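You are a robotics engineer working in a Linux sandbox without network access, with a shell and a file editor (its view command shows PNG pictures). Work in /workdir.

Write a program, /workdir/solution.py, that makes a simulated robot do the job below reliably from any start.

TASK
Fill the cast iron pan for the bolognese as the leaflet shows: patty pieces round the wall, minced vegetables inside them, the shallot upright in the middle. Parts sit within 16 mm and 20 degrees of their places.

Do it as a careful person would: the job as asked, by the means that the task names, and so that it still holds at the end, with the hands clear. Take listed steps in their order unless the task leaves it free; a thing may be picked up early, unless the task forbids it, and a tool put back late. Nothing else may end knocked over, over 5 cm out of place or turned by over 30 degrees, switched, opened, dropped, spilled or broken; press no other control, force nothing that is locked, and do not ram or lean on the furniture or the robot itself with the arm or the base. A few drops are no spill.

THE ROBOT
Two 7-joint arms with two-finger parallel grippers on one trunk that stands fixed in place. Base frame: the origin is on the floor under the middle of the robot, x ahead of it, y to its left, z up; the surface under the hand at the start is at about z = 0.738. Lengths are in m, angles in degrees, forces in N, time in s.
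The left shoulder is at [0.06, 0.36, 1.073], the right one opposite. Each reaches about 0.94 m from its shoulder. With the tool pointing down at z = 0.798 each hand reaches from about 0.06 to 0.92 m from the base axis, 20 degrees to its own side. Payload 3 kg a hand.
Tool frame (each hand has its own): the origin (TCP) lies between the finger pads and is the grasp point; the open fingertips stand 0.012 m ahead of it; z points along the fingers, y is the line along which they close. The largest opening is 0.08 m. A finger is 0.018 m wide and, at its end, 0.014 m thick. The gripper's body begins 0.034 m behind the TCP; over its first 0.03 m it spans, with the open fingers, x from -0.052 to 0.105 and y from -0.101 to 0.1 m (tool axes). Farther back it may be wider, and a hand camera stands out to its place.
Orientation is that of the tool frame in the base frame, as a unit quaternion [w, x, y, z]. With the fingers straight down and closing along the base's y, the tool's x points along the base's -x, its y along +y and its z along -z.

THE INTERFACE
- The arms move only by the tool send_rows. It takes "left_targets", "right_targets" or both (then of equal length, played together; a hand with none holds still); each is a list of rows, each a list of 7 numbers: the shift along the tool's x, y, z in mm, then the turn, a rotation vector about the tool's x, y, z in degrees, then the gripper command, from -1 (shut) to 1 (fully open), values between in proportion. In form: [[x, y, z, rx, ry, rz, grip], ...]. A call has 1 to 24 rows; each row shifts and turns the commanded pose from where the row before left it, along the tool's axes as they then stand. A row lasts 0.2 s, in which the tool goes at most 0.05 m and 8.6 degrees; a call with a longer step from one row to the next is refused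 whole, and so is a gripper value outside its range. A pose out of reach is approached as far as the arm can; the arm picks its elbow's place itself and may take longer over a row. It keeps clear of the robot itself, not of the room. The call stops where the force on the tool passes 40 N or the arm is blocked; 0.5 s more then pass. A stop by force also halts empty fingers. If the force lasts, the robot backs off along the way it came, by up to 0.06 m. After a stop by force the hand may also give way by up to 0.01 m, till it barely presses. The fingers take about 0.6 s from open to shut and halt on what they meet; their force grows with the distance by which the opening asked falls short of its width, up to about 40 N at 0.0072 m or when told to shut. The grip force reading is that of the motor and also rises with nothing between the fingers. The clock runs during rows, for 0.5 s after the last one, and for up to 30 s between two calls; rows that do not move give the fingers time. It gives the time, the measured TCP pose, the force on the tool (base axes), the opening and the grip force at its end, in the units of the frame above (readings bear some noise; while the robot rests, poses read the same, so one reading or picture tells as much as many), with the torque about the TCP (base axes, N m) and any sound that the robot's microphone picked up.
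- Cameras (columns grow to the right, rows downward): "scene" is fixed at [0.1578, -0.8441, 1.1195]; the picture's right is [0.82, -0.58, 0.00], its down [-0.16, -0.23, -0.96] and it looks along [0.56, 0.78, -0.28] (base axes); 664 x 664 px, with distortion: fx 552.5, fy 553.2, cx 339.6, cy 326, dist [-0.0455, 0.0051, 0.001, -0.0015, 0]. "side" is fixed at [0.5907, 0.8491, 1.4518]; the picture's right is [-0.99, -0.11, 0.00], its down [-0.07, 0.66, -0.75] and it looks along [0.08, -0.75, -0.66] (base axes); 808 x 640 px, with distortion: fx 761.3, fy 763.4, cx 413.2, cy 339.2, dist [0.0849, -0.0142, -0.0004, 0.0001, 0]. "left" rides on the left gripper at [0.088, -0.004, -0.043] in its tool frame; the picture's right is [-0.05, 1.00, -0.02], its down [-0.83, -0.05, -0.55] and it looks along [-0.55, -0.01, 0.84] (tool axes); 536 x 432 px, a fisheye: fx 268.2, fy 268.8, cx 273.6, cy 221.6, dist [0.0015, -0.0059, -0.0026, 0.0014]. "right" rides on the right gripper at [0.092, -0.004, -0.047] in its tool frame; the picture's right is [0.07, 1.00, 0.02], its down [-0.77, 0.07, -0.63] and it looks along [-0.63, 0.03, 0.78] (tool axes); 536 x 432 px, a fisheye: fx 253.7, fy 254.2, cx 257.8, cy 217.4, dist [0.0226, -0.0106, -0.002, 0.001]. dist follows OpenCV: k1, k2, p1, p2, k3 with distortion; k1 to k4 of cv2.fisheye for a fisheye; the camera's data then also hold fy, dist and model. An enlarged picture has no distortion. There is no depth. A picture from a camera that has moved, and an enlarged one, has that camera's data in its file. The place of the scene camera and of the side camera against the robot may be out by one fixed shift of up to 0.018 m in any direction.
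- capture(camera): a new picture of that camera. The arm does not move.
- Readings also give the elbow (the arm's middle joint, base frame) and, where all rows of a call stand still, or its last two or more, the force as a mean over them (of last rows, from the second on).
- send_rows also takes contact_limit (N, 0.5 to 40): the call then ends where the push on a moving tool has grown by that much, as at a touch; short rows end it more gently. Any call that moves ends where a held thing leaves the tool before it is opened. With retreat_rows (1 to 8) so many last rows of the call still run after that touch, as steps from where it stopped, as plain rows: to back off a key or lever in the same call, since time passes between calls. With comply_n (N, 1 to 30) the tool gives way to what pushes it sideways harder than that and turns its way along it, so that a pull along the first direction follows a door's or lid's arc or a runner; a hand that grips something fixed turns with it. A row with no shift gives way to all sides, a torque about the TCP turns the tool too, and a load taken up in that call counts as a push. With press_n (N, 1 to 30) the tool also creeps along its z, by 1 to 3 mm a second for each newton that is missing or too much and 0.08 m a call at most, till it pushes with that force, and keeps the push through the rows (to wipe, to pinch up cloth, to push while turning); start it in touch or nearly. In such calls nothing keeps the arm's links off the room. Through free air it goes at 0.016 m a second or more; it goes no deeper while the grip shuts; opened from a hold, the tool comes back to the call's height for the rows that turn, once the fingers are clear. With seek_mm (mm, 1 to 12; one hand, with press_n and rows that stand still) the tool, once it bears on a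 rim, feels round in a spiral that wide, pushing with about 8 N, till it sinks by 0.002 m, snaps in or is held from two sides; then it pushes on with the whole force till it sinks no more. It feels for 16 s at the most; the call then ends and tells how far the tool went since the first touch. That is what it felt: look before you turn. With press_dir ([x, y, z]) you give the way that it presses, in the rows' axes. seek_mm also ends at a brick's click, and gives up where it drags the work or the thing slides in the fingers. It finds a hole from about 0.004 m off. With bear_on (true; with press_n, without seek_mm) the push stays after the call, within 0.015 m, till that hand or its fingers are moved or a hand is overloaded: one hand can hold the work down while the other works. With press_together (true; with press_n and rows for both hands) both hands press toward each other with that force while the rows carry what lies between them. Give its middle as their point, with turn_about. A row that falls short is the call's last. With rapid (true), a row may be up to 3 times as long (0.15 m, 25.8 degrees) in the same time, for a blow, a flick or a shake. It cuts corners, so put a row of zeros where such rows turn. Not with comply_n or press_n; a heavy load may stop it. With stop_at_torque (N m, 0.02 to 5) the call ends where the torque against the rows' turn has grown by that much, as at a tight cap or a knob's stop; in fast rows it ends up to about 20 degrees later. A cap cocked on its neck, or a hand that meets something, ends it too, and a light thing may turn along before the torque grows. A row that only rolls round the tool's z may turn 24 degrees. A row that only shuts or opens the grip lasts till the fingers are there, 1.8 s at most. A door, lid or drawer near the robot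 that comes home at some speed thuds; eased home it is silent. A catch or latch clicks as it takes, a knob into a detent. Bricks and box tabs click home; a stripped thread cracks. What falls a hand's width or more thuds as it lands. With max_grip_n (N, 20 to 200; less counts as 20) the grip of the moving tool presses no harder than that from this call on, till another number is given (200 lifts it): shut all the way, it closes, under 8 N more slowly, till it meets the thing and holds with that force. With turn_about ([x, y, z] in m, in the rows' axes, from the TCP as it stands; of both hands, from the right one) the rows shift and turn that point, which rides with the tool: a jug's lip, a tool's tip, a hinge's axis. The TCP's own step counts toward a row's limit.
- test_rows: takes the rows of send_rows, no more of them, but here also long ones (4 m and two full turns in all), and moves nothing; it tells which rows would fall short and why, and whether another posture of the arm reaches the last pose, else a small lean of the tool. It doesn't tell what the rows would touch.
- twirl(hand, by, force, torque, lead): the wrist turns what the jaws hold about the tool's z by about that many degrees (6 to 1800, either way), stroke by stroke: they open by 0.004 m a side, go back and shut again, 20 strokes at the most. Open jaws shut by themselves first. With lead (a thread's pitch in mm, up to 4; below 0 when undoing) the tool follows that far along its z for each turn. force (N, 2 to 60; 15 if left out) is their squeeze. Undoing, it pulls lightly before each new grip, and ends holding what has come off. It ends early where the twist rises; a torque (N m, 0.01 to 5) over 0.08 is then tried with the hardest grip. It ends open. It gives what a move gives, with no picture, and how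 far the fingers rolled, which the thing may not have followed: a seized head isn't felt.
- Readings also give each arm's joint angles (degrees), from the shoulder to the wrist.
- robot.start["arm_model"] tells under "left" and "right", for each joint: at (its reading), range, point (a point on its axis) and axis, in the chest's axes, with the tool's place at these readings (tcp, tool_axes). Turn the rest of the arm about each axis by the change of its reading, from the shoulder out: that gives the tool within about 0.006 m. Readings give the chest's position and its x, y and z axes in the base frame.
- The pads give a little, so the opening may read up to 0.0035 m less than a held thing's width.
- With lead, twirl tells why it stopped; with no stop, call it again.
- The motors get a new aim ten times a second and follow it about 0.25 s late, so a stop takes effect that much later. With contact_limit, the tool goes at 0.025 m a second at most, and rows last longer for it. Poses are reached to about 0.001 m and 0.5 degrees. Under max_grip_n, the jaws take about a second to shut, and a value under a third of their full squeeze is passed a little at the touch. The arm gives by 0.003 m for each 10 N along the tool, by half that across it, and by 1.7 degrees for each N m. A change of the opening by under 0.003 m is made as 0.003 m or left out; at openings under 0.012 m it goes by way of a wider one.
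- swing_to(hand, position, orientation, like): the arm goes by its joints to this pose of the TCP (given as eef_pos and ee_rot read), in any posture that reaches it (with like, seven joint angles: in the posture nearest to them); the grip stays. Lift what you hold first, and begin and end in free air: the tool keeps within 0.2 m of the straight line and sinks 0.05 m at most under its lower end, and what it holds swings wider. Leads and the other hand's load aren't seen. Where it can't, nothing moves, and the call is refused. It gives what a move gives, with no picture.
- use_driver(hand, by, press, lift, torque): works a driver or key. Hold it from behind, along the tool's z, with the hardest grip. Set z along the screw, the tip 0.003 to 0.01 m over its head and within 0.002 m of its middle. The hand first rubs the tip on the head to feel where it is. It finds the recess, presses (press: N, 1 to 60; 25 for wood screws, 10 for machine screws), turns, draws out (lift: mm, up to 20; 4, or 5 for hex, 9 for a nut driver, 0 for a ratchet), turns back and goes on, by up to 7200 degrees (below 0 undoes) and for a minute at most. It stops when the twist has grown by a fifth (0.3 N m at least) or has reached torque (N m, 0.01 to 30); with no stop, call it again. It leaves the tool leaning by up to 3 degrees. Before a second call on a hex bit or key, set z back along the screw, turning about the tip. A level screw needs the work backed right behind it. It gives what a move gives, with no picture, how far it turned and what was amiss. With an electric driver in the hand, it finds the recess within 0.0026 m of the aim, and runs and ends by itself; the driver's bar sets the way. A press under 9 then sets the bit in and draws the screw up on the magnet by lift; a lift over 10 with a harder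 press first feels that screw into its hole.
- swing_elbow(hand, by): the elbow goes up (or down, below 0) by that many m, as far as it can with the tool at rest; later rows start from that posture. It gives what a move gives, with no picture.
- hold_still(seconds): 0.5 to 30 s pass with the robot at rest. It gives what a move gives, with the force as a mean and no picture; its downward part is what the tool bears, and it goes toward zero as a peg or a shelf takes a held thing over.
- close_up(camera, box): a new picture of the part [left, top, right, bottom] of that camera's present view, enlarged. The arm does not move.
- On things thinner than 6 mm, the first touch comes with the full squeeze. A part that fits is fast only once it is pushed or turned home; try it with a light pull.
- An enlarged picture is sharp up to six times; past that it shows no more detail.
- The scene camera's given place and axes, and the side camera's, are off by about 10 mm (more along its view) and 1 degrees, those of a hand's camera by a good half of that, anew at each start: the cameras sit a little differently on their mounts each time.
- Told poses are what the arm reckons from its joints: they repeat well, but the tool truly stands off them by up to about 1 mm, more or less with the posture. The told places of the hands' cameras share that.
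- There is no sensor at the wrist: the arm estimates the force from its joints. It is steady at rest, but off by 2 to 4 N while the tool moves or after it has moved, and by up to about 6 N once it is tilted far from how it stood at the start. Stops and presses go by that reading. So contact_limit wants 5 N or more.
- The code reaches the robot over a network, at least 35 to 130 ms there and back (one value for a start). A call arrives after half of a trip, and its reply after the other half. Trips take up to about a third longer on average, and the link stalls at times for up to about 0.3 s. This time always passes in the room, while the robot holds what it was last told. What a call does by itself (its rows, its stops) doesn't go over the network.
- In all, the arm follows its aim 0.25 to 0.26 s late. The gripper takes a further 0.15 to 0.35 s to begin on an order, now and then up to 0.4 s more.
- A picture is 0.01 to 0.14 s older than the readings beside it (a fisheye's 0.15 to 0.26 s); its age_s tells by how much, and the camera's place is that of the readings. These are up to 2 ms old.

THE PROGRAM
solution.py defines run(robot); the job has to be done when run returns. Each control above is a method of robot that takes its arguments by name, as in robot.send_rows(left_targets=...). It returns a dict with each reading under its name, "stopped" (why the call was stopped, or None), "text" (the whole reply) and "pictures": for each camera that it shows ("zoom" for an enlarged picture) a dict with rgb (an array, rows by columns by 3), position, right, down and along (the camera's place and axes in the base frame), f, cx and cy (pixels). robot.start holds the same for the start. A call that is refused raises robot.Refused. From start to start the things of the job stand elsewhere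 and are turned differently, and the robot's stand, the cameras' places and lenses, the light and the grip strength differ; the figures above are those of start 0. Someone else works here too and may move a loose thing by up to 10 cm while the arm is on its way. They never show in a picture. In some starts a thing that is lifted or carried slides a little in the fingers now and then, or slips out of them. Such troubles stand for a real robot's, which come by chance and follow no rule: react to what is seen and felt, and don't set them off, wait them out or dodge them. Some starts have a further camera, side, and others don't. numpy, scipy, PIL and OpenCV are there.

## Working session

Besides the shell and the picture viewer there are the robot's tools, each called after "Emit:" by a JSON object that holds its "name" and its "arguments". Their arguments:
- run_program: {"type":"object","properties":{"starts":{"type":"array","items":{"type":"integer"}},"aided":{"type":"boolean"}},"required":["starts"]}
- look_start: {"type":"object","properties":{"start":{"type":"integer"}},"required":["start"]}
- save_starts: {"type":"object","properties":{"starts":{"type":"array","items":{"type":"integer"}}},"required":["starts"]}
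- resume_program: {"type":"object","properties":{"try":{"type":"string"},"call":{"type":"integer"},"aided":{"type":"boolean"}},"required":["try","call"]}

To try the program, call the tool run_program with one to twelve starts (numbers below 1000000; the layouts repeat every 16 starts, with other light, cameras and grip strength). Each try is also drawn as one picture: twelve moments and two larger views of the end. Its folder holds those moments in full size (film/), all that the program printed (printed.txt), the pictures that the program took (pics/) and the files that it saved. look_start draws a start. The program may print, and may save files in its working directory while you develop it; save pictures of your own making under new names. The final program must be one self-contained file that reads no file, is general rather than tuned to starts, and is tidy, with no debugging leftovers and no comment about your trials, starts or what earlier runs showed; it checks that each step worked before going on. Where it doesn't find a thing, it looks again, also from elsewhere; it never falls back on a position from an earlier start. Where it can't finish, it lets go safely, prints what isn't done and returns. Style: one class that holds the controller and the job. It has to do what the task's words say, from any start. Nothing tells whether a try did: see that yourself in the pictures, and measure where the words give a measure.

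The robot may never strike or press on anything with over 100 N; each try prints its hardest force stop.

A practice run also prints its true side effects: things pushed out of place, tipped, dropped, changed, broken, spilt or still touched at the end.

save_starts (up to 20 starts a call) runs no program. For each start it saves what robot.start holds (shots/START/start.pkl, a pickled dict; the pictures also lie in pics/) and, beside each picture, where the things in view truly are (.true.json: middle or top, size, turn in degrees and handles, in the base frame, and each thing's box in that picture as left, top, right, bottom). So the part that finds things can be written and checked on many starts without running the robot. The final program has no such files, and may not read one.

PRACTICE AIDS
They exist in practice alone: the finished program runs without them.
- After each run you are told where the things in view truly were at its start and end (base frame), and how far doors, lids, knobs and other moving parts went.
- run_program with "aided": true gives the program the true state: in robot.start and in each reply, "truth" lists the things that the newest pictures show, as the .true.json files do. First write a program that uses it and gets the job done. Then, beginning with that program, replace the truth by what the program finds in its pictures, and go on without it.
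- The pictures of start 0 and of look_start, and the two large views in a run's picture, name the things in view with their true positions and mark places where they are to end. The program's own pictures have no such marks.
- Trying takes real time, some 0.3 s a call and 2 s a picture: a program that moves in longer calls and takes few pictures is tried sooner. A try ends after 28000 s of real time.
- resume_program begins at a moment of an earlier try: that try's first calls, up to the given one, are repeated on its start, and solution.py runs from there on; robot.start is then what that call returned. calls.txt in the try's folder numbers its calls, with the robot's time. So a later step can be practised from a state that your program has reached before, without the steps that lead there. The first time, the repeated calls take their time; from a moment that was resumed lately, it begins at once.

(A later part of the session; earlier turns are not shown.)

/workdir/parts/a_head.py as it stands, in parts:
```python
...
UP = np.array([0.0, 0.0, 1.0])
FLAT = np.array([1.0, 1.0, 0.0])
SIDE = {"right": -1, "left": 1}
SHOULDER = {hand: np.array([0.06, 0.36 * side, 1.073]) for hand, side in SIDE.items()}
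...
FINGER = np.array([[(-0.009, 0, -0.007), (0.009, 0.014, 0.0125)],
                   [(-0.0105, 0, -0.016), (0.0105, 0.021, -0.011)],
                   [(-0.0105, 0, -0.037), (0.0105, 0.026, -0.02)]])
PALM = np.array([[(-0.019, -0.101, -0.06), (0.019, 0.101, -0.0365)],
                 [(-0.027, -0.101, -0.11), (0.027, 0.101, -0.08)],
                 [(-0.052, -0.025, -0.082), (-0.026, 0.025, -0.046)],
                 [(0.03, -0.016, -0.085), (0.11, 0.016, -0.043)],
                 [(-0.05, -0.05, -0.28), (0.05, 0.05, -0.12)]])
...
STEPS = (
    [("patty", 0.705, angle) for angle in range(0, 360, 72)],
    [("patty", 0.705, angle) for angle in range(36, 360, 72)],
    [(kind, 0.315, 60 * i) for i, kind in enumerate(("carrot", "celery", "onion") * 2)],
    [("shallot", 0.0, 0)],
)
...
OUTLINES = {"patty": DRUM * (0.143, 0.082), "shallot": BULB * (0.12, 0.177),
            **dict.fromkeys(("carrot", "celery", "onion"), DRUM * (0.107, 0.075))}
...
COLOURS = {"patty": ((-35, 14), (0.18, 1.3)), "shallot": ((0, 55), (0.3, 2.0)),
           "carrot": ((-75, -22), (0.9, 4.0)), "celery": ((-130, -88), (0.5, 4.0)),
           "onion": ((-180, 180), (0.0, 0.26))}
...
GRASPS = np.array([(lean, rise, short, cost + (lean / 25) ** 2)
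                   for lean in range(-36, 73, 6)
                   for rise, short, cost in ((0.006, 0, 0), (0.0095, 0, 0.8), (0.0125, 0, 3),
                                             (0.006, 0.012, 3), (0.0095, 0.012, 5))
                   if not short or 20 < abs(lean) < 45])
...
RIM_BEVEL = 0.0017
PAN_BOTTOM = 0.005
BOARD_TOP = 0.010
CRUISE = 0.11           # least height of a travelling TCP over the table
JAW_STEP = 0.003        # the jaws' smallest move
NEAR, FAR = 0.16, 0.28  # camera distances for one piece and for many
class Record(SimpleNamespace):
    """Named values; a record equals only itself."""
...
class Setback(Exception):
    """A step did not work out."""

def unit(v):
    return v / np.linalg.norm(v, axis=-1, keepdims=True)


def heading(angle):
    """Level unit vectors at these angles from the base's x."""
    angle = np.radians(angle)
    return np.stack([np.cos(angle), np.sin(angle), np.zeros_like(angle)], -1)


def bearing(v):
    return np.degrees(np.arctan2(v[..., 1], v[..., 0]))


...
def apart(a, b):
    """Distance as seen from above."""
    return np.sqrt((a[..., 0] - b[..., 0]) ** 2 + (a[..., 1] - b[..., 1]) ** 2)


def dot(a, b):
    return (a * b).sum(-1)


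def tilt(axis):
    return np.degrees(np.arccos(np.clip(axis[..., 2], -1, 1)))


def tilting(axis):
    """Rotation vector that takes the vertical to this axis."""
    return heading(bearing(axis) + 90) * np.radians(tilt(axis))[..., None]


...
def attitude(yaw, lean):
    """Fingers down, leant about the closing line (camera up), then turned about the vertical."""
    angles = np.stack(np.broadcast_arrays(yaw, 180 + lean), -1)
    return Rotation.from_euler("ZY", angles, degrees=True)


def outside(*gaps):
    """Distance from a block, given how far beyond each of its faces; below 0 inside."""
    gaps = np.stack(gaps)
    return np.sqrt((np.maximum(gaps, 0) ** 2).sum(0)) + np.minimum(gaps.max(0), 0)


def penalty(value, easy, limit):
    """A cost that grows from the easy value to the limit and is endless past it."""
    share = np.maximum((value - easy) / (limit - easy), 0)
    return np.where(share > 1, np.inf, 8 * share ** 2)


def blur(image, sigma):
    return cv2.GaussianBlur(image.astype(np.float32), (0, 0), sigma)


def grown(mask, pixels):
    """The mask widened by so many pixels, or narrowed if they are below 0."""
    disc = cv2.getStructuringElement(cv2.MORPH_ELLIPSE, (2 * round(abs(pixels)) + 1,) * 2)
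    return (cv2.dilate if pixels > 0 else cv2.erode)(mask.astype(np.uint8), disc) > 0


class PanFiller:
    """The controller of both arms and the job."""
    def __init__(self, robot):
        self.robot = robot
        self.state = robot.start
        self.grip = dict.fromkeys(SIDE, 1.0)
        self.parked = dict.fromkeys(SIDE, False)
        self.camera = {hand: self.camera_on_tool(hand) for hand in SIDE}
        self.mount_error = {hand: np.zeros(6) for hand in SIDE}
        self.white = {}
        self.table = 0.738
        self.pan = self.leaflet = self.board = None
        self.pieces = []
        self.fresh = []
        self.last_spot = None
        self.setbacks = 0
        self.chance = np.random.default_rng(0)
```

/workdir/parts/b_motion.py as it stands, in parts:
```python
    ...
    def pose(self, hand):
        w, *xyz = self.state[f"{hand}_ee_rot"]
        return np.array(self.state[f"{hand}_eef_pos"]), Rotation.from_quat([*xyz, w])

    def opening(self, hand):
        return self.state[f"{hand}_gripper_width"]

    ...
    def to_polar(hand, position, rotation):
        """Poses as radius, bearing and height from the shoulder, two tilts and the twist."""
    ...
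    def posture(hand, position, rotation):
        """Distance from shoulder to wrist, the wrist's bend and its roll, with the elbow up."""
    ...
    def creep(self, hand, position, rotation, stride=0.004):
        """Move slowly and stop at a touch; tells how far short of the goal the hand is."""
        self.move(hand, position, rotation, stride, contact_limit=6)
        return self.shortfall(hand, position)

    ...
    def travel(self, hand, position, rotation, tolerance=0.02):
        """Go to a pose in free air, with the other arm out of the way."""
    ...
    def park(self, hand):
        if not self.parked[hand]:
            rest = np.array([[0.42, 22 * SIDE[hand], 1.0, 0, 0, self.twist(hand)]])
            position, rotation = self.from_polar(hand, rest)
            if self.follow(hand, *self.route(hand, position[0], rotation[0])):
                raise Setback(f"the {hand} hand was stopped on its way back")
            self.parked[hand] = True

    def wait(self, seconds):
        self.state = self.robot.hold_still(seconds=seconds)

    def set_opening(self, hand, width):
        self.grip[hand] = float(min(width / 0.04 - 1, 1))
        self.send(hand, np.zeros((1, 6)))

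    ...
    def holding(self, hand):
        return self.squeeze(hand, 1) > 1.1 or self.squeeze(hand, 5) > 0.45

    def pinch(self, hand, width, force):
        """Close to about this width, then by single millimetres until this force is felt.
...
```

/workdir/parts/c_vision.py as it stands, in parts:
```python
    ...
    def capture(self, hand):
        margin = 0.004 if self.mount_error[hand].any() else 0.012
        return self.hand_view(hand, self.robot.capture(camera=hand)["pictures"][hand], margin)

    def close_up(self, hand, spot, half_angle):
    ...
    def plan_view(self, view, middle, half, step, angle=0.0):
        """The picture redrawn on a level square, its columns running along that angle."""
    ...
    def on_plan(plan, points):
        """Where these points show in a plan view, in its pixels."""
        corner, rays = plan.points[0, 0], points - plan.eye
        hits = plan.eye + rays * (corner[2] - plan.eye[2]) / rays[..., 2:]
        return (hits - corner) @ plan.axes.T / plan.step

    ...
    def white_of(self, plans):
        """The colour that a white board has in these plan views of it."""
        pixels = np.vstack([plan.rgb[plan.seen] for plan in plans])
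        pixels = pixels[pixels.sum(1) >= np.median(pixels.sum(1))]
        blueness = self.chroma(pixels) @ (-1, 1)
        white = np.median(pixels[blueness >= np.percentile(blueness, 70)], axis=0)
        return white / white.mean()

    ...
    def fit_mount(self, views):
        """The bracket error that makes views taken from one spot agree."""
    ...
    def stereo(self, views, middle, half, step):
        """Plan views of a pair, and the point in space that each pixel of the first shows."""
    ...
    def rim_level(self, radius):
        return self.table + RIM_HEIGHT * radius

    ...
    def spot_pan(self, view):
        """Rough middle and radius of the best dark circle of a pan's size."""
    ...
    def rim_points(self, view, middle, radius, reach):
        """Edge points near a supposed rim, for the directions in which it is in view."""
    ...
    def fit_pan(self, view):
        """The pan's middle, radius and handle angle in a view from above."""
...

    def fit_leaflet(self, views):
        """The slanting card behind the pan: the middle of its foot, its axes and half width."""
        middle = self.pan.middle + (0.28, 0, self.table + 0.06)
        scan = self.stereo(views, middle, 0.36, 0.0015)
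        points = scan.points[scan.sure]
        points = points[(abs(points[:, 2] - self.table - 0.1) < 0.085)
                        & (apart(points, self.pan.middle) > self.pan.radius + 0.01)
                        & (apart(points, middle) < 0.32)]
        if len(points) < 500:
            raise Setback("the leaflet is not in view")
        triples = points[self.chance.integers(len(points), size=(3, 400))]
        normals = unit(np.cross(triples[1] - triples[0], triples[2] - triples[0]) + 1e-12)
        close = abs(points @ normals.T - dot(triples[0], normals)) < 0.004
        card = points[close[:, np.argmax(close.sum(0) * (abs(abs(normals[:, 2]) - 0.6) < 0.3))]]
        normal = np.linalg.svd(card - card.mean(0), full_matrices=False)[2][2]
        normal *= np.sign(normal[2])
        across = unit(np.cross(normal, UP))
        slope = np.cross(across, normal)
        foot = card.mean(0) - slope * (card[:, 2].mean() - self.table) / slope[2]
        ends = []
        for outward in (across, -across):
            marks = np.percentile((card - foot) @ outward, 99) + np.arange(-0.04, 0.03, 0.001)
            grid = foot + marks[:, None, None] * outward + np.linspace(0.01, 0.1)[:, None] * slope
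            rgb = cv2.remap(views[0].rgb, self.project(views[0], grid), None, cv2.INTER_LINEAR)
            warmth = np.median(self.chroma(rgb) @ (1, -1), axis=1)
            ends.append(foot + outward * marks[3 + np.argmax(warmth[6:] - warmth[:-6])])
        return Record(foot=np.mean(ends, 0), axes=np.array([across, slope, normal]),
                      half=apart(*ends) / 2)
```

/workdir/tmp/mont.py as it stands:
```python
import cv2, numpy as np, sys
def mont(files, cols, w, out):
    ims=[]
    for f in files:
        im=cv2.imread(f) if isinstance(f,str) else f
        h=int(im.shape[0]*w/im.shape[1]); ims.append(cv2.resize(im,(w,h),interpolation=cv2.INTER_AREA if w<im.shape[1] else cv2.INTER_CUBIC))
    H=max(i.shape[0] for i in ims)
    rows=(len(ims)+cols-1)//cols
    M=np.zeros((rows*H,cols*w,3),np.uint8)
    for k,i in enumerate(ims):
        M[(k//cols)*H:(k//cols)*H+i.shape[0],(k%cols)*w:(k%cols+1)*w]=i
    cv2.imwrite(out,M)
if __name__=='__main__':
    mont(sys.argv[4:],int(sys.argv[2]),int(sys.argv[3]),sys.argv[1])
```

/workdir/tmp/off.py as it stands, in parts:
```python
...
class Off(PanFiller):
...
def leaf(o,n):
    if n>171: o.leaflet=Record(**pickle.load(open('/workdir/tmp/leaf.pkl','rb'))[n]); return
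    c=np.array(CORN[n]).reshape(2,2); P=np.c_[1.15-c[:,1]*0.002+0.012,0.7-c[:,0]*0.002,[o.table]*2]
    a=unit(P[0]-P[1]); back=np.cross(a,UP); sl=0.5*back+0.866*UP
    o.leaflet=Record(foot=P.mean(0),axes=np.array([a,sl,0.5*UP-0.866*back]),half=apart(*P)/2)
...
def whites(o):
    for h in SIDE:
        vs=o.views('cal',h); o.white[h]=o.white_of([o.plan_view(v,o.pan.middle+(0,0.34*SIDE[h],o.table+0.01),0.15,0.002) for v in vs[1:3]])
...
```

```bash
cd /workdir; cat > parts/d_pieces.py <<'E'
    # ---------------------------------------------------------------- food

    def outline(self, kind):
        return OUTLINES[kind] * self.pan.radius

    def size(self, kind):
        """Radius and half height."""
        return self.outline(kind).max(0)

    def surface(self, piece):
        """Points on rings round a piece."""
        radii, heights = self.outline(piece.kind)[1:-1].T[..., None, None]
        ring = Rotation.from_rotvec(tilting(piece.axis)).apply(heading(np.arange(0, 360, 20.0)))
        return (piece.middle + radii * ring + heights * piece.axis).reshape(-1, 3)

    def depth_outside(self, piece, points):
        """About how far these points lie outside a piece."""
        outline = self.outline(piece.kind)
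        normals = unit(np.diff(outline, axis=0)) @ [[0, -1], [1, 0]]
        along = (points - piece.middle) @ piece.axis
        across = np.linalg.norm(points - piece.middle - along[:, None] * piece.axis, axis=1)
        return (np.c_[across, along] @ normals.T - dot(outline[1:], normals)).max(1)

    def overlaps(self, piece, others):
        return any(self.depth_outside(other, piece.middle[None])[0] < 0.006 for other in others)

    def in_pan(self, piece):
        return apart(piece.middle, self.pan.middle) < self.pan.radius

    def silhouette(self, plan, piece):
        mask = np.zeros(plan.seen.shape, np.uint8)
        pixels = np.round(self.on_plan(plan, self.surface(piece))).astype(np.int32)
        return cv2.fillConvexPoly(mask, cv2.convexHull(pixels), 1) > 0

    def in_view(self, scan, piece):
        for plan in scan.plans:
            pixels = self.on_plan(plan, self.surface(piece)).astype(int)
            if (pixels.min() < 0 or pixels.max() >= len(plan.seen)
                    or plan.seen[pixels[:, 1], pixels[:, 0]].mean() < 0.97
                    or self.sight_room(piece.middle, plan.eye) < 0.008):
                return False
        return True

    def describe(self, plan, white):
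        """Give each pixel its chromaticity and a bin of colour and roughness."""
        plan.rgb = plan.rgb / white
        plan.chroma = self.chroma(blur(plan.rgb, 1.2))
        grey = plan.rgb.mean(-1)
        roughness = blur(abs(blur(grey, 0.8) - blur(grey, 2)), 1.5) / grey.mean()
        bins = np.dstack([(plan.chroma + (0.6, 1.6)) / (0.06, 0.08),
                          2.5 * np.log(roughness + 1e-6) + 14]).astype(int)
        plan.bins = np.ravel_multi_index(np.moveaxis(bins, -1, 0), (32, 30, 12), mode="clip")

    def contour(self, plan, piece):
        """Edge pixels of what looks like the inside of a supposed piece, and how it stands out."""
        mm = 0.001 / plan.step
        mask = self.silhouette(plan, piece)
        left, top, width, height = cv2.boundingRect(mask.astype(np.uint8))
        corner = np.maximum(np.array([left, top]) - round(12 * mm), 0)
        window = np.s_[corner[1]:top + height + round(12 * mm),
                       corner[0]:left + width + round(12 * mm)]
        mask, bins = mask[window], plan.bins[window]
        core, around = grown(mask, -2 * mm), ~grown(mask, 3 * mm)

        def share(region):
            counts = np.bincount(bins[region], minlength=32 * 30 * 12) / (region.sum() + 1)
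            return gaussian_filter(counts.reshape(32, 30, 12), 0.8).ravel()[bins] + 1e-7

        odds = blur(1 / (1 + share(around) / share(core)), mm)
        alike = (odds > 0.5) & grown(mask, 6 * mm) | grown(mask, -8 * mm)
        alike = grown(grown(alike, -6 * mm), 6 * mm).astype(np.uint8)
        edges, _ = cv2.findContours(alike, cv2.RETR_EXTERNAL, cv2.CHAIN_APPROX_SIMPLE)
        if not (edges and core.any() and around.any()):
            return None, 0.0
        contrast = odds[core].mean() - odds[around & grown(mask, 8 * mm)].mean()
        return max(edges, key=cv2.contourArea)[:, 0] + corner, contrast

    def excess_mm(self, plan, piece, contour):
        """How far a piece reaches beyond a contour, all round."""
        spokes = heading(np.arange(0, 360, 15.0))[:, :2].T
        reach = (self.on_plan(plan, self.surface(piece)) @ spokes).max(0)
        excess = 1000 * plan.step * (reach - (contour @ spokes).max(0))
        halo = 2.0 if piece.kind == "onion" else 0.0    # it stands out by its roughness alone
        return excess - np.clip(excess.mean(), -halo, 0)

    def colour_misfit(self, kind, pixels):
        chroma = self.chroma(pixels.sum(0) / max(len(pixels), 1))
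        hue, saturation = bearing(chroma), np.linalg.norm(chroma)
        hues, saturations = COLOURS[kind]
        return (abs(hue - np.clip(hue, *hues)) / 10
                + 4 * abs(np.log((np.clip(saturation, *saturations) + 0.1) / (saturation + 0.1))))

    def fit_piece(self, scan, piece):
        """Fit a supposed piece to the stereo points and to its contour in both views."""

        def shifted(x):
            sideways = Rotation.from_rotvec(tilting(piece.axis)).apply([*x[3:], 0])
            return Record(kind=piece.kind, middle=piece.middle + x[:3] / 1000,
                          axis=unit(piece.axis + sideways / 20), doubt=np.inf)

        def misfits_mm(x):
            guess = shifted(x)
            return ([self.excess_mm(plan, guess, edge) for plan, edge in zip(scan.plans, contours)]
                    + [1000 * self.depth_outside(guess, points), 0.1 * x])

        for tolerance in (3.0, 1.5, 1.0):
            contours, contrasts = zip(*(self.contour(plan, piece) for plan in scan.plans))
            if min(contrasts) < 0.2:
                return shifted(np.zeros(5))
            core = grown(self.silhouette(scan.plans[0], piece), -0.002 / scan.step)
            stride = core.sum() // 150 + 1
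            points = scan.points[core & scan.sure][::stride]
            piece = shifted(least_squares(lambda x: np.concatenate(misfits_mm(x)), np.zeros(5),
                                          loss="cauchy", f_scale=tolerance, x_scale=5.0,
                                          max_nfev=8).x)
        *edges, depths, _ = (np.minimum(abs(part), 4) for part in misfits_mm(np.zeros(5)))
        piece.doubt = (np.mean(edges) + 0.5 * depths.sum() / (len(depths) + 1)
                       + 4 * max(0, 0.8 - np.mean(contrasts))
                       + self.colour_misfit(piece.kind, scan.plans[0].rgb[core])
                       + 200 * max(0, self.table - 0.006 - self.surface(piece)[:, 2].min()))
        if piece.kind != "shallot":
            piece.doubt += 6 * max(0, 0.45 - np.sum(depths < 2.5) * stride / core.sum())
            piece.axis *= np.copysign(1, piece.axis[2])
        piece.doubt += 0.3 * (tilt(piece.axis) > 40)
        return piece

    def identify(self, scan, patch):
        """The piece that best explains what shows in this patch of the first view, if any."""
        plan = scan.plans[0]
        points = scan.points[patch & scan.raised]
        kinds = [kind for kind in COLOURS if self.colour_misfit(kind, plan.rgb[patch]) < 1.2]
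        best = Record(doubt=np.inf)
        for axis in (UP, *heading(np.arange(30, 360, 60.0))):
            for kind in kinds:
                radius, half = self.size(kind)
                if kind == "shallot":
                    middle = plan.points[patch].mean(0)
                elif len(points) > 10 and axis[1] >= 0:
                    middle = np.median(points, 0) - (half if axis[2] else radius) * UP
                else:
                    continue
                piece = self.fit_piece(scan, Record(kind=kind, middle=middle, axis=axis))
                best = min(best, piece, key=lambda fit: fit.doubt)
            if not 1.7 < best.doubt < 5.5:
                break
        return best if best.doubt < 3.2 and self.in_view(scan, best) else None

    def settle(self, piece):
        """Stand a piece flat on what is under it, if its height and tilt allow for that."""
        levels = np.array([PAN_BOTTOM] if self.in_pan(piece) else [0, BOARD_TOP])
        gap = min(piece.middle[2] - self.size(piece.kind)[1] - self.table - levels, key=abs)
        lumpy = piece.kind == "patty" and abs(gap) < 0.0022
        if abs(gap) < 0.0055 and tilt(piece.axis) < (40 if lumpy else 11):
            piece.middle, piece.axis = piece.middle - gap * UP, UP

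    def find_pieces(self, scan, white):
        """All the food that a scan shows."""
        for plan in scan.plans:
            self.describe(plan, white)
        plan = scan.plans[0]
        height = scan.points[..., 2] - self.table
        scan.raised = scan.sure & (height > 0.016) & (height < 0.07) & ~self.fixed(scan.points)
        red, blue = np.moveaxis(plan.chroma, -1, 0)
        purple = (red > 0.25) & (blue > 0) & plan.seen & ~self.fixed(plan.points)
        promise = blur(scan.raised | purple, 0.007 / scan.step)
        fits = []
        while promise.max() > 0.35:
            distance = apart(plan.points, plan.points.reshape(-1, 3)[promise.argmax()])
            promise[distance < 0.016] = 0
            piece = self.identify(scan, distance < 0.011)
            if piece:
                fits.append(piece)
                promise[grown(self.silhouette(plan, piece), 0.005 / scan.step)] = 0
        pieces = []
        for piece in sorted(fits, key=lambda fit: fit.doubt):
            if not self.overlaps(piece, pieces):
                self.settle(piece)
                pieces.append(piece)
        return pieces

    def find_board(self, plan):
        """The edges of the white board in a plan view, as lines; None if it is not there."""
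        white = grown((plan.chroma @ (1, -1) < 0.35) & plan.seen & ~self.fixed(plan.points), -3)
        white = grown(grown(white, -0.015 / plan.step), 0.025 / plan.step) & white
        if white.sum() < 100:
            return None
        rays = plan.points[grown(white, 3) & ~white] - plan.eye
        rim = plan.eye + rays * (self.table + BOARD_TOP - plan.eye[2]) / rays[:, 2:]
        corners = cv2.boxPoints(cv2.minAreaRect(1000 * rim[:, :2].astype(np.float32))) / 1000
        return ConvexHull(corners).equations

E
cat > parts/e_room.py <<'E'
    # ---------------------------------------------------------------- clearances

    @staticmethod
    def hand_points(position, rotation, opening):
        """Points along the edges of the hand, for each of these poses."""
        finger = np.vstack([box_edges(*box, 0.007) for box in FINGER]) + (0, opening / 2, 0)
        local = np.vstack([finger, finger * (1, -1, 1), *(box_edges(*box, 0.018) for box in PALM)])
        points = position[:, None] + local @ rotation.inv().as_matrix()
        return points.astype(np.float32)

    def off_leaflet(self, points):
        """Distance from the leaflet, its stand and the wall behind them."""
        card = self.leaflet
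        offset = points - card.foot
        stand = outside(abs(offset @ card.axes[0]) - card.half, offset @ card.axes[2],
                        offset[..., 2] - 1.5 * card.half * card.axes[1, 2])
        return np.minimum(stand, 0.175 - offset @ unit(card.axes[1] * FLAT))

    def off_pan(self, points):
        """Distance from the pan's flaring wall and from its handles."""
        pan = self.pan
        along, across = (abs((points - pan.middle) @ heading(pan.angle + turn)) for turn in (0, 90))
        out, above = apart(points, pan.middle), points[..., 2] - self.rim_level(pan.radius)
        wall = outside(0.97 * pan.radius + 0.17 * np.minimum(above, 0) - out,
                       out - pan.radius - 0.003, above)
        handles = outside(abs(along - 1.13 * pan.radius) - 0.13 * pan.radius,
                          across - 0.28 * pan.radius, above)
        return np.minimum(wall, handles)

    def off_floor(self, points, floor):
        """Distance from the floor under a piece and from the board last seen."""
        room = points[..., 2] - floor
        if self.board is not None and floor < self.table + BOARD_TOP - 0.002:
            beyond = (points[..., :2] @ self.board[:, :2].T + self.board[:, 2]).max(-1) - 0.002
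            beyond = np.maximum(beyond, self.pan.radius - apart(points, self.pan.middle))
            room = np.minimum(room, outside(beyond, points[..., 2] - self.table - BOARD_TOP))
        return room

    def off_food(self, points, pieces):
        room = np.ones(points.shape[:-1])
        for piece in pieces:
            surface = self.surface(piece)
            beside = apart(points, piece.middle) - apart(surface, piece.middle).max()
            room = np.minimum(room, outside(beside, points[..., 2] - surface[:, 2].max()))
        return room

    def fixed(self, points):
        """Which of these points belong to the pan or the leaflet."""
        return np.minimum(self.off_pan(points), self.off_leaflet(points)) < 0.005

    def sight_room(self, spot, eye):
        """How closely the pan or the leaflet comes to the lines of sight to a spot."""
        line = np.linspace(spot, eye, 30)[1:]
        return np.minimum(self.off_pan(line), self.off_leaflet(line)).min(0)

    # ---------------------------------------------------------------- planning

    def strain(self, hand, position, rotation):
        """Cost of these poses for the arm."""
        span, bend, roll = self.posture(hand, position, rotation)
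        twist = self.to_polar(hand, position, rotation)[:, 5]
        return (penalty(span, 0.69, 0.7175) + penalty(bend, 32, 18)
                + penalty(np.maximum(abs(roll), abs(twist)), 150, 163))

    def jitter(self, count):
        """Random costs, so that what is tried after a setback differs from what failed."""
        return self.chance.uniform(0, min(self.setbacks, 4), count)

    def viewpoint(self, hand, spot, distance, baseline, twist):
        """The two hand poses of a stereo pair that looks down on a spot, near this twist."""
        yaw, lean, off_axis = (grid.ravel() for grid in np.meshgrid(
            np.arange(0, 360, 15), np.arange(-12, 37, 8), (30, 40, 50)))
        rotation = attitude(yaw, lean)
        eye = spot - distance * attitude(yaw, lean - off_axis).apply(UP)
        position = eye - rotation.apply(self.camera[hand].eye)
        cost = (((off_axis - lean) / 20) ** 2 + (off_axis > 45) + self.jitter(len(yaw))
                + abs(self.to_polar(hand, position, rotation)[:, 5] - twist) / 60)
        sidestep = rotation.apply([0, baseline / 2, 0])
        for step in (-sidestep, sidestep):
            points = self.hand_points(position + step, rotation, 0.08)
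            room = np.minimum(self.off_leaflet(points), self.off_pan(points))
            room = np.minimum(room, points[..., 2] - self.table - 0.055).min(1)
            cost += (self.strain(hand, position + step, rotation) + penalty(room, 0.025, 0.012)
                     + 400 * np.maximum(0.02 - self.sight_room(spot, eye + step), 0))
        best = cost.argmin()
        if np.isinf(cost[best]):
            raise Setback(f"the {hand} hand has no view of a spot")
        return [(position[best] + side * sidestep[best], rotation[best]) for side in (-1, 1)]

    def holds(self, hand, piece, opening, others, floor):
        """All ways to have the hand at a piece, by yaw and grasp, and their costs."""
        yaw = np.repeat(np.arange(0, 360, 10), len(GRASPS))
        lean, rise, short, _ = np.tile(GRASPS, (36, 1)).T
        upright, frame = attitude(yaw, lean), Rotation.from_rotvec(tilting(piece.axis))
        rotation = frame * upright
        position = piece.middle + frame.apply(rise[:, None] * UP
                                              - short[:, None] * upright.apply(UP) * FLAT)
        cost = np.maximum(self.strain(hand, position, rotation),
                          self.strain(hand, position * FLAT + (self.table + CRUISE) * UP, rotation))
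        close = [other for other in others if apart(other.middle, piece.middle) < 0.14]
        usable = np.flatnonzero(np.isfinite(cost))
        points = self.hand_points(position[usable], rotation[usable], opening)
        for distance, easy, limit in ((lambda p: self.off_floor(p, floor), 0.003, 0.001),
                                      (self.off_pan, 0.007, 0.002),
                                      (self.off_leaflet, 0.016, 0.004),
                                      (lambda p: self.off_food(p, close), 0.007, -0.001)):
            cost[usable] += penalty(distance(points).min(1), easy, limit)
            clear = np.isfinite(cost[usable])
            usable, points = usable[clear], points[clear]
        return Record(position=position, rotation=rotation, cost=cost + self.jitter(len(cost)),
                      twist=self.to_polar(hand, position, rotation)[:, 5])

    def width(self, kind):
        """Opening at which the jaws squeeze a piece a little."""
        return 1.96 * self.size(kind)[0] - 0.0012

    def pick_options(self, hand, piece):
        """Holds that follow a piece's tilt wholly or in part; closing along it is safest."""
        others = [other for other in self.pieces if other is not piece]
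        floor = np.clip(self.surface(piece)[:, 2].min(),
                        self.table + PAN_BOTTOM * self.in_pan(piece), self.table + BOARD_TOP)
        slant = tilt(piece.axis)
        for ignored in (0, 12, 24):
            if ignored <= (0 if piece.kind == "shallot" else slant + 5):
                followed = Rotation.from_rotvec(tilting(piece.axis) * (1 - ignored / max(slant, 1)))
                as_held = Record(middle=piece.middle, axis=followed.apply(UP))
                holds = self.holds(hand, as_held, self.width(piece.kind) + 4 * JAW_STEP, others,
                                   floor)
                closing = holds.rotation.apply([0, 1, 0])
                holds.cost += (ignored / 6 + 6 * abs(closing @ UP) + 8 * abs(closing @ piece.axis)
                               + abs(holds.twist - self.twist(hand)) / 200)
                yield holds

    def place_options(self, hand, piece, place):
        """Holds that let a piece go on this place or just over it."""
        others = [other for other in self.pieces if other is not piece]
        if self.off_food(self.surface(place), others).min() > 0.002:
            for drop, cost in ((0.001, 0), (0.005, 3)):
                holds = self.holds(hand, Record(middle=place.middle + drop * UP, axis=UP),
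                                   self.width(piece.kind) + 2 * JAW_STEP, others,
                                   self.surface(place)[:, 2].min())
                holds.cost += cost
                yield holds

    def plan_move(self, hand, piece, place):
        """The best pair of holds with the same grasp, so that the piece arrives upright."""
        best = Record(cost=np.inf)
        picks = list(self.pick_options(hand, piece))
        index = np.arange(36 * len(GRASPS)).reshape(36, -1)
        i, k = (grid.ravel() for grid in np.broadcast_arrays(index[:, None], index[None]))
        for put in self.place_options(hand, piece, place):
            for pick in picks:
                cost = (pick.cost[i] + put.cost[k] + GRASPS[i % len(GRASPS), 3]
                        + abs(pick.twist[i] - put.twist[k]) / 150)
                n = cost.argmin()
                if cost[n] < best.cost:
                    best = Record(cost=cost[n], hand=hand, piece=piece, place=place,
                                  pick=(pick.position[i[n]], pick.rotation[i[n]]),
                                  put=(put.position[k[n]], put.rotation[k[n]]))
        return best

    def standing(self, kind, spot, level):
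        return Record(kind=kind, axis=UP,
                      middle=spot * FLAT + (self.table + level + self.size(kind)[1]) * UP)

    def by_pan(self, back, left):
        """A spot on the table, so far behind the pan's middle and to its left."""
        across = self.leaflet.axes[0]
        return self.pan.middle + back * np.cross(across, UP) + left * across

    @staticmethod
    def nearest_hand(spot):
        return "left" if spot[1] > 0 else "right"

    def progress(self):
        """The open places of each step, and the pieces that are not on a place."""
        pan, steps, loose = self.pan, [], list(self.pieces)
        for step in STEPS:
            steps.append([])
            for kind, out, angle in step:
                spot = pan.middle + out * pan.radius * heading(pan.angle + angle)
                there = [piece for piece in loose if piece.kind == kind
                         and apart(piece.middle, spot) < 0.009 and tilt(piece.axis) < 14
                         and self.surface(piece)[:, 2].min() < self.table + 0.014]
                if there:
                    loose.remove(there[0])
                else:
                    steps[-1].append(self.standing(kind, spot, PAN_BOTTOM))
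        return [places for places in steps if places], loose

    def candidates(self, steps, loose):
        """Moves that serve the first open step, each with a handicap.

        Besides the direct ones there are moves to the free table before the pan: they hand a
        piece over to the other arm, stand it up or get it out of another piece's way.
        """
        places = sum(steps, [])
        stretch = np.array([[apart(place.middle, SHOULDER[self.nearest_hand(piece.middle)]) ** 6
                             + 100 * (piece.kind != place.kind) for piece in loose]
                            for place in places])
        shared_out = {places[i]: self.nearest_hand(loose[k].middle)
                      for i, k in zip(*linear_sum_assignment(stretch))}
        wanted = [piece for piece in loose if any(piece.kind == p.kind for p in steps[0])]
        spots = [self.by_pan(-self.pan.radius - 0.07, left) for left in (0, 0.075, -0.075)]
        for piece in loose:
            handicap = 2.5 * (piece not in self.fresh) + 2 * (not self.in_pan(piece))
            handicap += 2 * max(0, piece.doubt - 2)
            hand = self.nearest_hand(piece.middle)
            for place in steps[0]:
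                for arm in SIDE:
                    if piece.kind == place.kind and apart(piece.middle, SHOULDER[arm]) < 0.91:
                        crossing = 4 * (arm != shared_out.get(place)) + 2 * (arm != hand)
                        yield handicap + crossing, arm, piece, place
            aside = tilt(piece.axis) < 14 and apart(np.array(spots), piece.middle).min() < 0.03
            in_way = any(apart(piece.middle, other.middle) < 0.07 for other in wanted + steps[0])
            if in_way and not aside:
                for spot in spots:
                    yield (handicap + (12 if piece in wanted else 18), hand, piece,
                           self.standing(piece.kind, spot, 0))

    def next_move(self, steps, loose):
        best = Record(cost=np.inf)
        for handicap, *move in sorted(self.candidates(steps, loose), key=lambda move: move[0]):
            if best.cost < handicap + 6:
                break
            plan = self.plan_move(*move)
            plan.cost += handicap
            best = min(best, plan, key=lambda option: option.cost)
        if np.isinf(best.cost):
            raise Setback("no piece can be brought to an open place")
        return best

E
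cat > parts/f_job.py <<'E'
    # ---------------------------------------------------------------- looking

    def view_from(self, hand, eye, yaw, lean):
        rotation = attitude(yaw, lean)
        self.travel(hand, np.array(eye) - rotation.apply(self.camera[hand].eye), rotation)
        self.wait(1.0)
        return self.capture(hand)

    def calibrate(self, hand, pan_middle):
        """Find how a camera sits on its bracket, and what white looks like to it."""
        side = SIDE[hand]
        board = pan_middle * FLAT + (0, 0.34 * side, self.table + BOARD_TOP)
        eye = (0.62 - 0.02 * self.setbacks, board[1], 0.99)
        views = [self.view_from(hand, eye, yaw * side, lean)
                 for yaw, lean in ((80, 10), (0, 0), (0, 36), (-90, 10), (-170, 0))]
        views.insert(0, views.pop(2))
        error = self.fit_mount(views)
        self.white[hand] = self.white_of([self.plan_view(view, board, 0.15, 0.002)
                                          for view in views])
        self.mount_error[hand] = error

    def view_pan(self):
        """A picture from high over the pan; after a setback, from a little elsewhere."""
        return self.view_from("right", (0.52, -0.1, 1.12) + 0.02 * self.jitter(3) * FLAT, 15, 15)

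    def find_pan(self):
        """Locate the pan, feel for the height of its floor, and locate the leaflet."""
        for hand in ("left", "right"):
            if hand not in self.white:
                self.rough_pan = self.rough_pan or self.spot_pan(self.view_pan())
                self.calibrate(hand, self.rough_pan[0])
        pan = self.fit_pan(self.view_pan())
        if not self.leaflet:
            rotation = attitude(0, 0)
            self.travel("right", pan.middle + (self.table + 0.05) * UP, rotation)
            shortfall = self.creep("right", pan.middle + (self.table - 0.01) * UP, rotation, 0.002)
            table = self.pose("right")[0][2] - FINGER[0, 1, 2] - PAN_BOTTOM
            view = self.view_pan()
            if shortfall < 0.003 or apart(self.fit_pan(view).middle, pan.middle) > 0.01:
                raise Setback("the pan's floor was not felt")
            self.table = table
            pan = self.fit_pan(view)
            eyes = [pan.middle + (-0.1, side, 1.08) for side in (0.01, -0.07)]
            self.leaflet = self.fit_leaflet(
                [self.view_from("right", eye, 0, -12) for eye in eyes], pan)
        self.pan = pan

    def look(self, hand, spot, distance, twist=None):
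        """Take a stereo pair of a spot and bring the list of pieces up to date."""
        spot = spot * FLAT + (self.table + 0.025) * UP
        first, second = self.viewpoint(hand, spot, distance, 0.045 + distance / 8,
                                       self.twist(hand) if twist is None else twist)
        half_angle = 32 if distance == NEAR else 38
        self.grip[hand] = 1.0
        self.travel(hand, *first)
        self.wait(1.0)
        views = [self.close_up(hand, spot, half_angle)]
        position, rotation = self.pose(hand)
        self.move(hand, position + second[0] - first[0], rotation)
        self.wait(1.0)
        views.append(self.close_up(hand, spot, half_angle))
        scan = self.stereo(views, spot, distance * half_angle / 52, 0.0003 + distance / 550)
        found = self.find_pieces(scan, self.white[hand])
        self.pieces = found + [piece for piece in self.pieces
                               if not self.overlaps(piece, found) and not self.gone(scan, piece)]
        self.fresh = found if distance == NEAR else []
        self.board = self.find_board(scan.plans[0])

    def gone(self, scan, piece):
        return (self.in_view(scan, piece)
                and not any(self.shows(plan, piece) for plan in scan.plans))

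    def shows(self, plan, piece):
        """Whether a plan view has this piece where it is thought to be."""
        contour, contrast = self.contour(plan, piece)
        return (contrast > 0.45 and abs(self.excess_mm(plan, piece, contour)).mean() < 2.8
                and self.colour_misfit(piece.kind, plan.rgb[self.silhouette(plan, piece)]) < 1.5)

    def missing(self):
        needed = Counter(kind for step in STEPS for kind, _, _ in step)
        return (needed - Counter(piece.kind for piece in self.pieces)).total()

    def search(self):
        """Look over the boards and then all round them, until no piece is missing."""
        boards = ((-0.1, 0.26), (-0.1, 0.44), (0.14, 0.44), (0.14, 0.26))
        beyond = ((-0.24, 0.1), (-0.26, 0.34), (-0.18, 0.58), (0.1, 0.6), (0.28, 0.36))
        spots = [self.by_pan(back, side * out) for ring in (boards, beyond)
                 for side in (-1, 1) for back, out in ring] + [self.pan.middle]
        if self.last_spot is not None:
            spots = sorted([self.last_spot, *spots], key=lambda spot: apart(spot, self.last_spot))
        for spot in spots:
            if self.missing():
                try:
                    self.look(self.nearest_hand(spot), spot, FAR)
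                except Setback as setback:
                    print(f"Searching on: {setback}")

    def check_piece(self, hand, piece):
        plan = self.plan_view(self.close_up(hand, piece.middle, 26), piece.middle, 0.05, 0.0006)
        self.describe(plan, self.white[hand])
        if not self.shows(plan, piece):
            raise Setback(f"the {piece.kind} is no longer where it was seen")

    def check_pan(self, hand):
        """Make sure that the rim still shows where it was measured."""
        pan = self.pan
        edge = self.rim_points(self.capture(hand), pan.middle, pan.radius, 0.016)
        on_rim = abs(apart(edge, pan.middle) + RIM_BEVEL - pan.radius) < 0.005
        if len(edge) > 20 and on_rim.mean() < 0.5:
            raise PanMoved("the pan is no longer where it was seen")

    # ---------------------------------------------------------------- the job

    @staticmethod
    def over(pose, height):
        """A pose backed off upward, parallel to the pads."""
        position, rotation = pose
        closing = rotation.apply([0, 1, 0])
        return position + height * unit(UP - closing[2] * closing), rotation

    def rise(self, hand):
        """Leave a piece slowly, then go up to the travelling height."""
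        self.move(hand, *self.over(self.pose(hand), 0.025), 0.008)
        position, rotation = self.pose(hand)
        self.move(hand, np.maximum(position, (-9, -9, self.table + CRUISE)), rotation, 0.025)

    def take(self, move):
        hand, piece = move.hand, move.piece
        width = self.width(piece.kind)
        self.set_opening(hand, width + 4 * JAW_STEP)
        try:
            self.travel(hand, *self.over(move.pick, 0.022 + self.size(piece.kind)[1]), 0.004)
            self.check_piece(hand, piece)
            shortfall = self.creep(hand, *move.pick)
            if self.state["stopped"]:
                self.move(hand, *self.over(self.pose(hand), 0.002))
            if shortfall > 0.005:
                raise Setback(f"the fingers did not get down beside the {piece.kind}")
            if not self.pinch(hand, width, 1.2 if piece.kind in ("patty", "shallot") else 0.85):
                self.set_opening(hand, width + 4 * JAW_STEP)
                raise Setback(f"the fingers did not feel the {piece.kind}")
        finally:
            self.rise(hand)

    def set_down(self, hand, pose):
        """Lower what the hand holds onto a pose and let go of it."""
        self.travel(hand, *self.over(pose, 0.028), 0.006)
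        if self.creep(hand, *pose) > 0.02:
            raise Setback("something lies under the piece")
        self.set_opening(hand, self.opening(hand) + 2 * JAW_STEP)
        self.rise(hand)

    def carry(self, move):
        """Bring a held piece to its place, or else back to where it lay."""
        hand, piece = move.hand, move.piece
        self.pieces.remove(piece)
        try:
            if self.holding(hand):
                position, rotation = move.put
                self.travel(hand, position * FLAT + (self.table + CRUISE) * UP, rotation)
                self.last_spot = (piece.middle + position) / 2
            if not self.holding(hand):
                raise Setback(f"the {piece.kind} slipped from the fingers")
            self.check_pan(hand)
            self.set_down(hand, move.put)
        except Setback:
            if self.holding(hand):
                self.set_down(hand, move.pick)
            raise
        piece.middle, piece.axis = move.place.middle, UP
        self.pieces.append(piece)
        self.last_spot = self.pan.middle if self.in_pan(piece) else piece.middle

    def advance(self):
        """Move one piece and look at the result."""
        for _ in range(5):
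            if self.missing() > self.unfound:
                self.search()
                self.unfound = self.missing()
            steps, loose = self.progress()
            if not steps:
                return
            move = self.next_move(steps, loose)
            self.last_spot = move.piece.middle
            if move.piece in self.fresh:
                self.take(move)
                self.carry(move)
                return self.look(move.hand, self.last_spot, FAR)
            self.look(move.hand, move.piece.middle, NEAR, self.to_polar(move.hand, *move.pick)[5])
        raise Setback("no piece was seen well enough to take it")

    def open_places(self):
        if not self.pan:
            return [kind for step in STEPS for kind, _, _ in step]
        return [place.kind for places in self.progress()[0] for place in places]

    def fill(self):
        """Work until the pan is full, or until a dozen rounds have brought nothing."""
        fewest, idle = len(self.open_places()), 0
        while self.open_places() and idle < 12:
            try:
                if not self.pan:
                    self.find_pan()
                self.advance()
            except Setback as setback:
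                print(f"Trying again: {setback}")
                self.setbacks, self.unfound, self.fresh = self.setbacks + 1, 0, []
                if isinstance(setback, PanMoved):
                    self.pan, self.pieces, self.last_spot = None, [], None
            idle += 1
            if len(self.open_places()) < fewest:
                fewest, idle, self.setbacks = len(self.open_places()), 0, 0

    def run(self):
        self.fill()
        for hand in SIDE:
            try:
                self.park(hand)
            except Setback as setback:
                print(f"Not done: {setback}")
        left = ", ".join(f"{count} {kind}" for kind, count in Counter(self.open_places()).items())
        print(f"Not done: the pan still lacks {left}" if left else "The pan is filled.")


def run(robot):
    PanFiller(robot).run()
E
python3 - <<'E'
s=open('parts/a_head.py').read()
s=s.replace('''

def unit(v):''','''

class PanMoved(Setback):
    """The pan has to be found anew."""


def unit(v):''')
s=s.replace('''def outside(*gaps):''','''def box_edges(low, high, spacing):
    """Points along the edges of a box."""
    axes = [np.linspace(a, b, round((b - a) / spacing + 1.5)) for a, b in zip(low, high)]
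    grid = np.stack(np.meshgrid(*axes), -1).reshape(-1, 3)
    return grid[((grid == low) | (grid == high)).sum(1) >= 2]


def outside(*gaps):''')
s=s.replace("self.pan = self.leaflet = self.board = None","self.rough_pan = self.pan = self.leaflet = self.board = None")
s=s.replace("        self.setbacks = 0\n","        self.unfound = 0\n        self.setbacks = 0\n")
open('parts/a_head.py','w').write(s)
s=open('parts/c_vision.py').read()
s=s.replace("def fit_leaflet(self, views):","def fit_leaflet(self, views, pan):").replace("middle = self.pan.middle + (0.28","middle = pan.middle + (0.28").replace("(apart(points, self.pan.middle) > self.pan.radius + 0.01)","(apart(points, pan.middle) > pan.radius + 0.01)")
open('parts/c_vision.py','w').write(s)
E
cd tmp; OMP_NUM_THREADS=1 python3 t12.py
```

```text
160 23s [ 4.2  4.2 21.   1.9] miss [('minced car', 0.22, 0.42)] extra on1.4(0.74,-0.36,12) on1.2(0.74,-0.36,0) sh1.5(0.85,0.22,0)
161 24s [ 2.5  0.3 17.7  1.9] miss [] extra sh1.5(0.71,0.32,0) on1.6(0.87,0.06,0)
162 12s [ 4.1  0.5 19.5  2.8] miss [] extra sh1.4(0.77,0.27,0) on1.4(0.85,0.22,14)
163 13s [ 3.5  5.5 21.   2.7] miss [] extra pa2.7(0.79,0.22,27) on1.3(0.79,0.08,0) sh1.9(0.88,0.27,0)
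164 15s [5.8 0.8 0.  2.1] miss [] extra on3.2(0.58,0.41,64) sh1.2(0.88,0.34,0) on1.3(0.76,0.50,0)
165 15s [ 3.   0.3 13.4  1.8] miss [] extra on2.2(0.83,-0.21,0) sh1.7(0.86,0.28,0)
166 16s [4.3 9.7 0.  1.9] miss [] extra on1.1(0.82,0.09,0) sh1.5(0.89,0.30,0)
167 15s [ 3.8  2.3 11.8  2.3] miss [] extra on1.0(0.68,0.17,34) sh1.9(0.83,0.25,0)
168 27s [ 5.4  4.3 37.3  2.5] miss [] extra on1.5(0.89,0.21,0) sh1.5(0.90,0.28,0)
169 33s [ 3.7  0.9 15.7  2.5] miss [('patty piec', -0.05, -0.22), ('patty piec', -0.06, -0.43)] extra on1.4(0.90,0.31,0) sh1.6(0.84,0.31,0)
170 22s [ 5.1  0.5 18.6  2.9] miss [] extra on1.5(0.54,-0.24,0) sh1.6(0.93,0.16,0)
171 16s [ 3.2  1.  16.9  1.8] miss [] extra on1.0(0.83,0.26,0) sh1.5(0.79,0.46,0)
172 10s [ 2.8  1.6 12.1  1.8] miss [] extra on1.5(0.77,0.25,0) sh1.6(0.82,0.10,0)
173 11s [ 3.1  9.5 24.6  2. ] miss [] extra on1.0(0.72,0.22,0) sh2.0(0.79,0.32,0)
174 18s [5.6 0.6 0.  1.6] miss [] extra on1.9(0.85,-0.29,0) sh1.3(0.86,0.35,0)
175 18s [ 3.   2.2 16.1  2.2] miss [('minced car', 0.09, 0.35)] extra on1.5(0.60,-0.33,0) pa1.5(0.79,0.35,0) sh1.7(0.75,0.22,0)
```

```bash
cd /workdir/tmp; OMP_NUM_THREADS=1 python3 t12.py 169 175; python3 - <<'E'
from off import *
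for n,h,k,X in((169,'right',0,(-0.05,-0.22)),(169,'right',0,(-0.06,-0.43)),(175,'left',1,(0.09,0.35))):
    o=Off(n); leaf(o,n); whites(o); vs=o.views('survey',h)
    sc=o.stereo(vs[2*k:2*k+2],o.pan.middle+((-0.12,0.13)[k],0.34*SIDE[h],o.table+0.025),0.2,0.0008); o.find_pieces(sc,o.white[h])
    T=min(o.T[1:],key=lambda t:apart(np.array(t['centre'])-o.pan.middle,np.array(X))); c=np.array(T['centre'])
    for kind in('patty','carrot','onion','shallot'):
        p=o.fit_piece(sc,Record(kind=kind,middle=c,axis=UP.copy())); s=o.silhouette(sc.plans[0],p)
        print(n,kind,round(p.doubt,2),(p.middle-c)*1000,tilt(p.axis).round(),o.chroma(sc.plans[0].rgb[s].mean(0)),o.chroma(sc.plans[0].rgb[grown(s,-10)].mean(0)),[round(o.contour(pl,p)[1],2) for pl in sc.plans],sc.raised[s].mean().round(2),o.in_view(sc,p))
E
```

```text
169 35s [ 3.7  0.9 15.7  2.5] miss [('patty piec', -0.05, -0.22), ('patty piec', -0.06, -0.43)] extra on1.4(0.90,0.31,0) sh1.6(0.84,0.31,0)
175 18s [ 3.   2.2 16.1  2.2] miss [('minced car', 0.09, 0.35)] extra on1.5(0.60,-0.33,0) pa1.5(0.79,0.35,0) sh1.7(0.75,0.22,0)
169 patty 2.02 [0.09 1.11 0.14] 11.0 [0.4  0.05] [0.36 0.06] [np.float32(0.99), np.float32(0.97)] 0.86 False
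169 carrot 9.79 [-5.12 -2.74  0.7 ] 12.0 [0.41 0.05] [0.38 0.06] [np.float32(0.55), np.float32(0.54)] 0.95 True
169 onion 5.06 [-4.36 -2.1   1.23] 14.0 [0.41 0.06] [0.36 0.06] [np.float32(0.56), np.float32(0.55)] 0.97 True
169 shallot 3.7 [-2.57 -0.65  1.86] 29.0 [0.37 0.05] [0.38 0.06] [np.float32(0.79), np.float32(0.72)] 0.82 False
169 patty 1.27 [ 0.21 -0.41  0.11] 8.0 [0.49 0.03] [0.48 0.04] [np.float32(1.0), np.float32(0.99)] 0.82 False
169 carrot 8.91 [-4.82  2.3   1.34] 7.0 [0.51 0.03] [0.47 0.04] [np.float32(0.57), np.float32(0.6)] 0.96 False
169 onion 4.71 [-1.32 -0.21  1.84] 3.0 [0.5  0.04] [0.46 0.05] [np.float32(0.74), np.float32(0.79)] 0.9 False
169 shallot 2.88 [ 2.62 -3.4  -2.53] 94.0 [0.52 0.02] [0.48 0.04] [np.float32(0.91), np.float32(0.94)] 0.79 False
175 patty 1.93 [ 3.3   2.22 -8.74] 39.0 [ 0.95 -0.39] [ 1.42 -1.19] [np.float32(0.93), np.float32(0.97)] 0.46 True
175 carrot 1.01 [ 1.04  1.98 -3.49] 15.0 [ 1.31 -0.95] [ 1.53 -1.21] [np.float32(0.99), np.float32(0.99)] 0.56 True
175 onion 7.61 [ 1.09  2.   -3.45] 14.0 [ 1.31 -0.94] [ 1.53 -1.21] [np.float32(0.99), np.float32(0.99)] 0.56 True
175 shallot 5.66 [ 2.31  1.51 -4.29] 13.0 [ 1.19 -0.69] [ 1.49 -1.19] [np.float32(0.99), np.float32(0.99)] 0.51 True
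```

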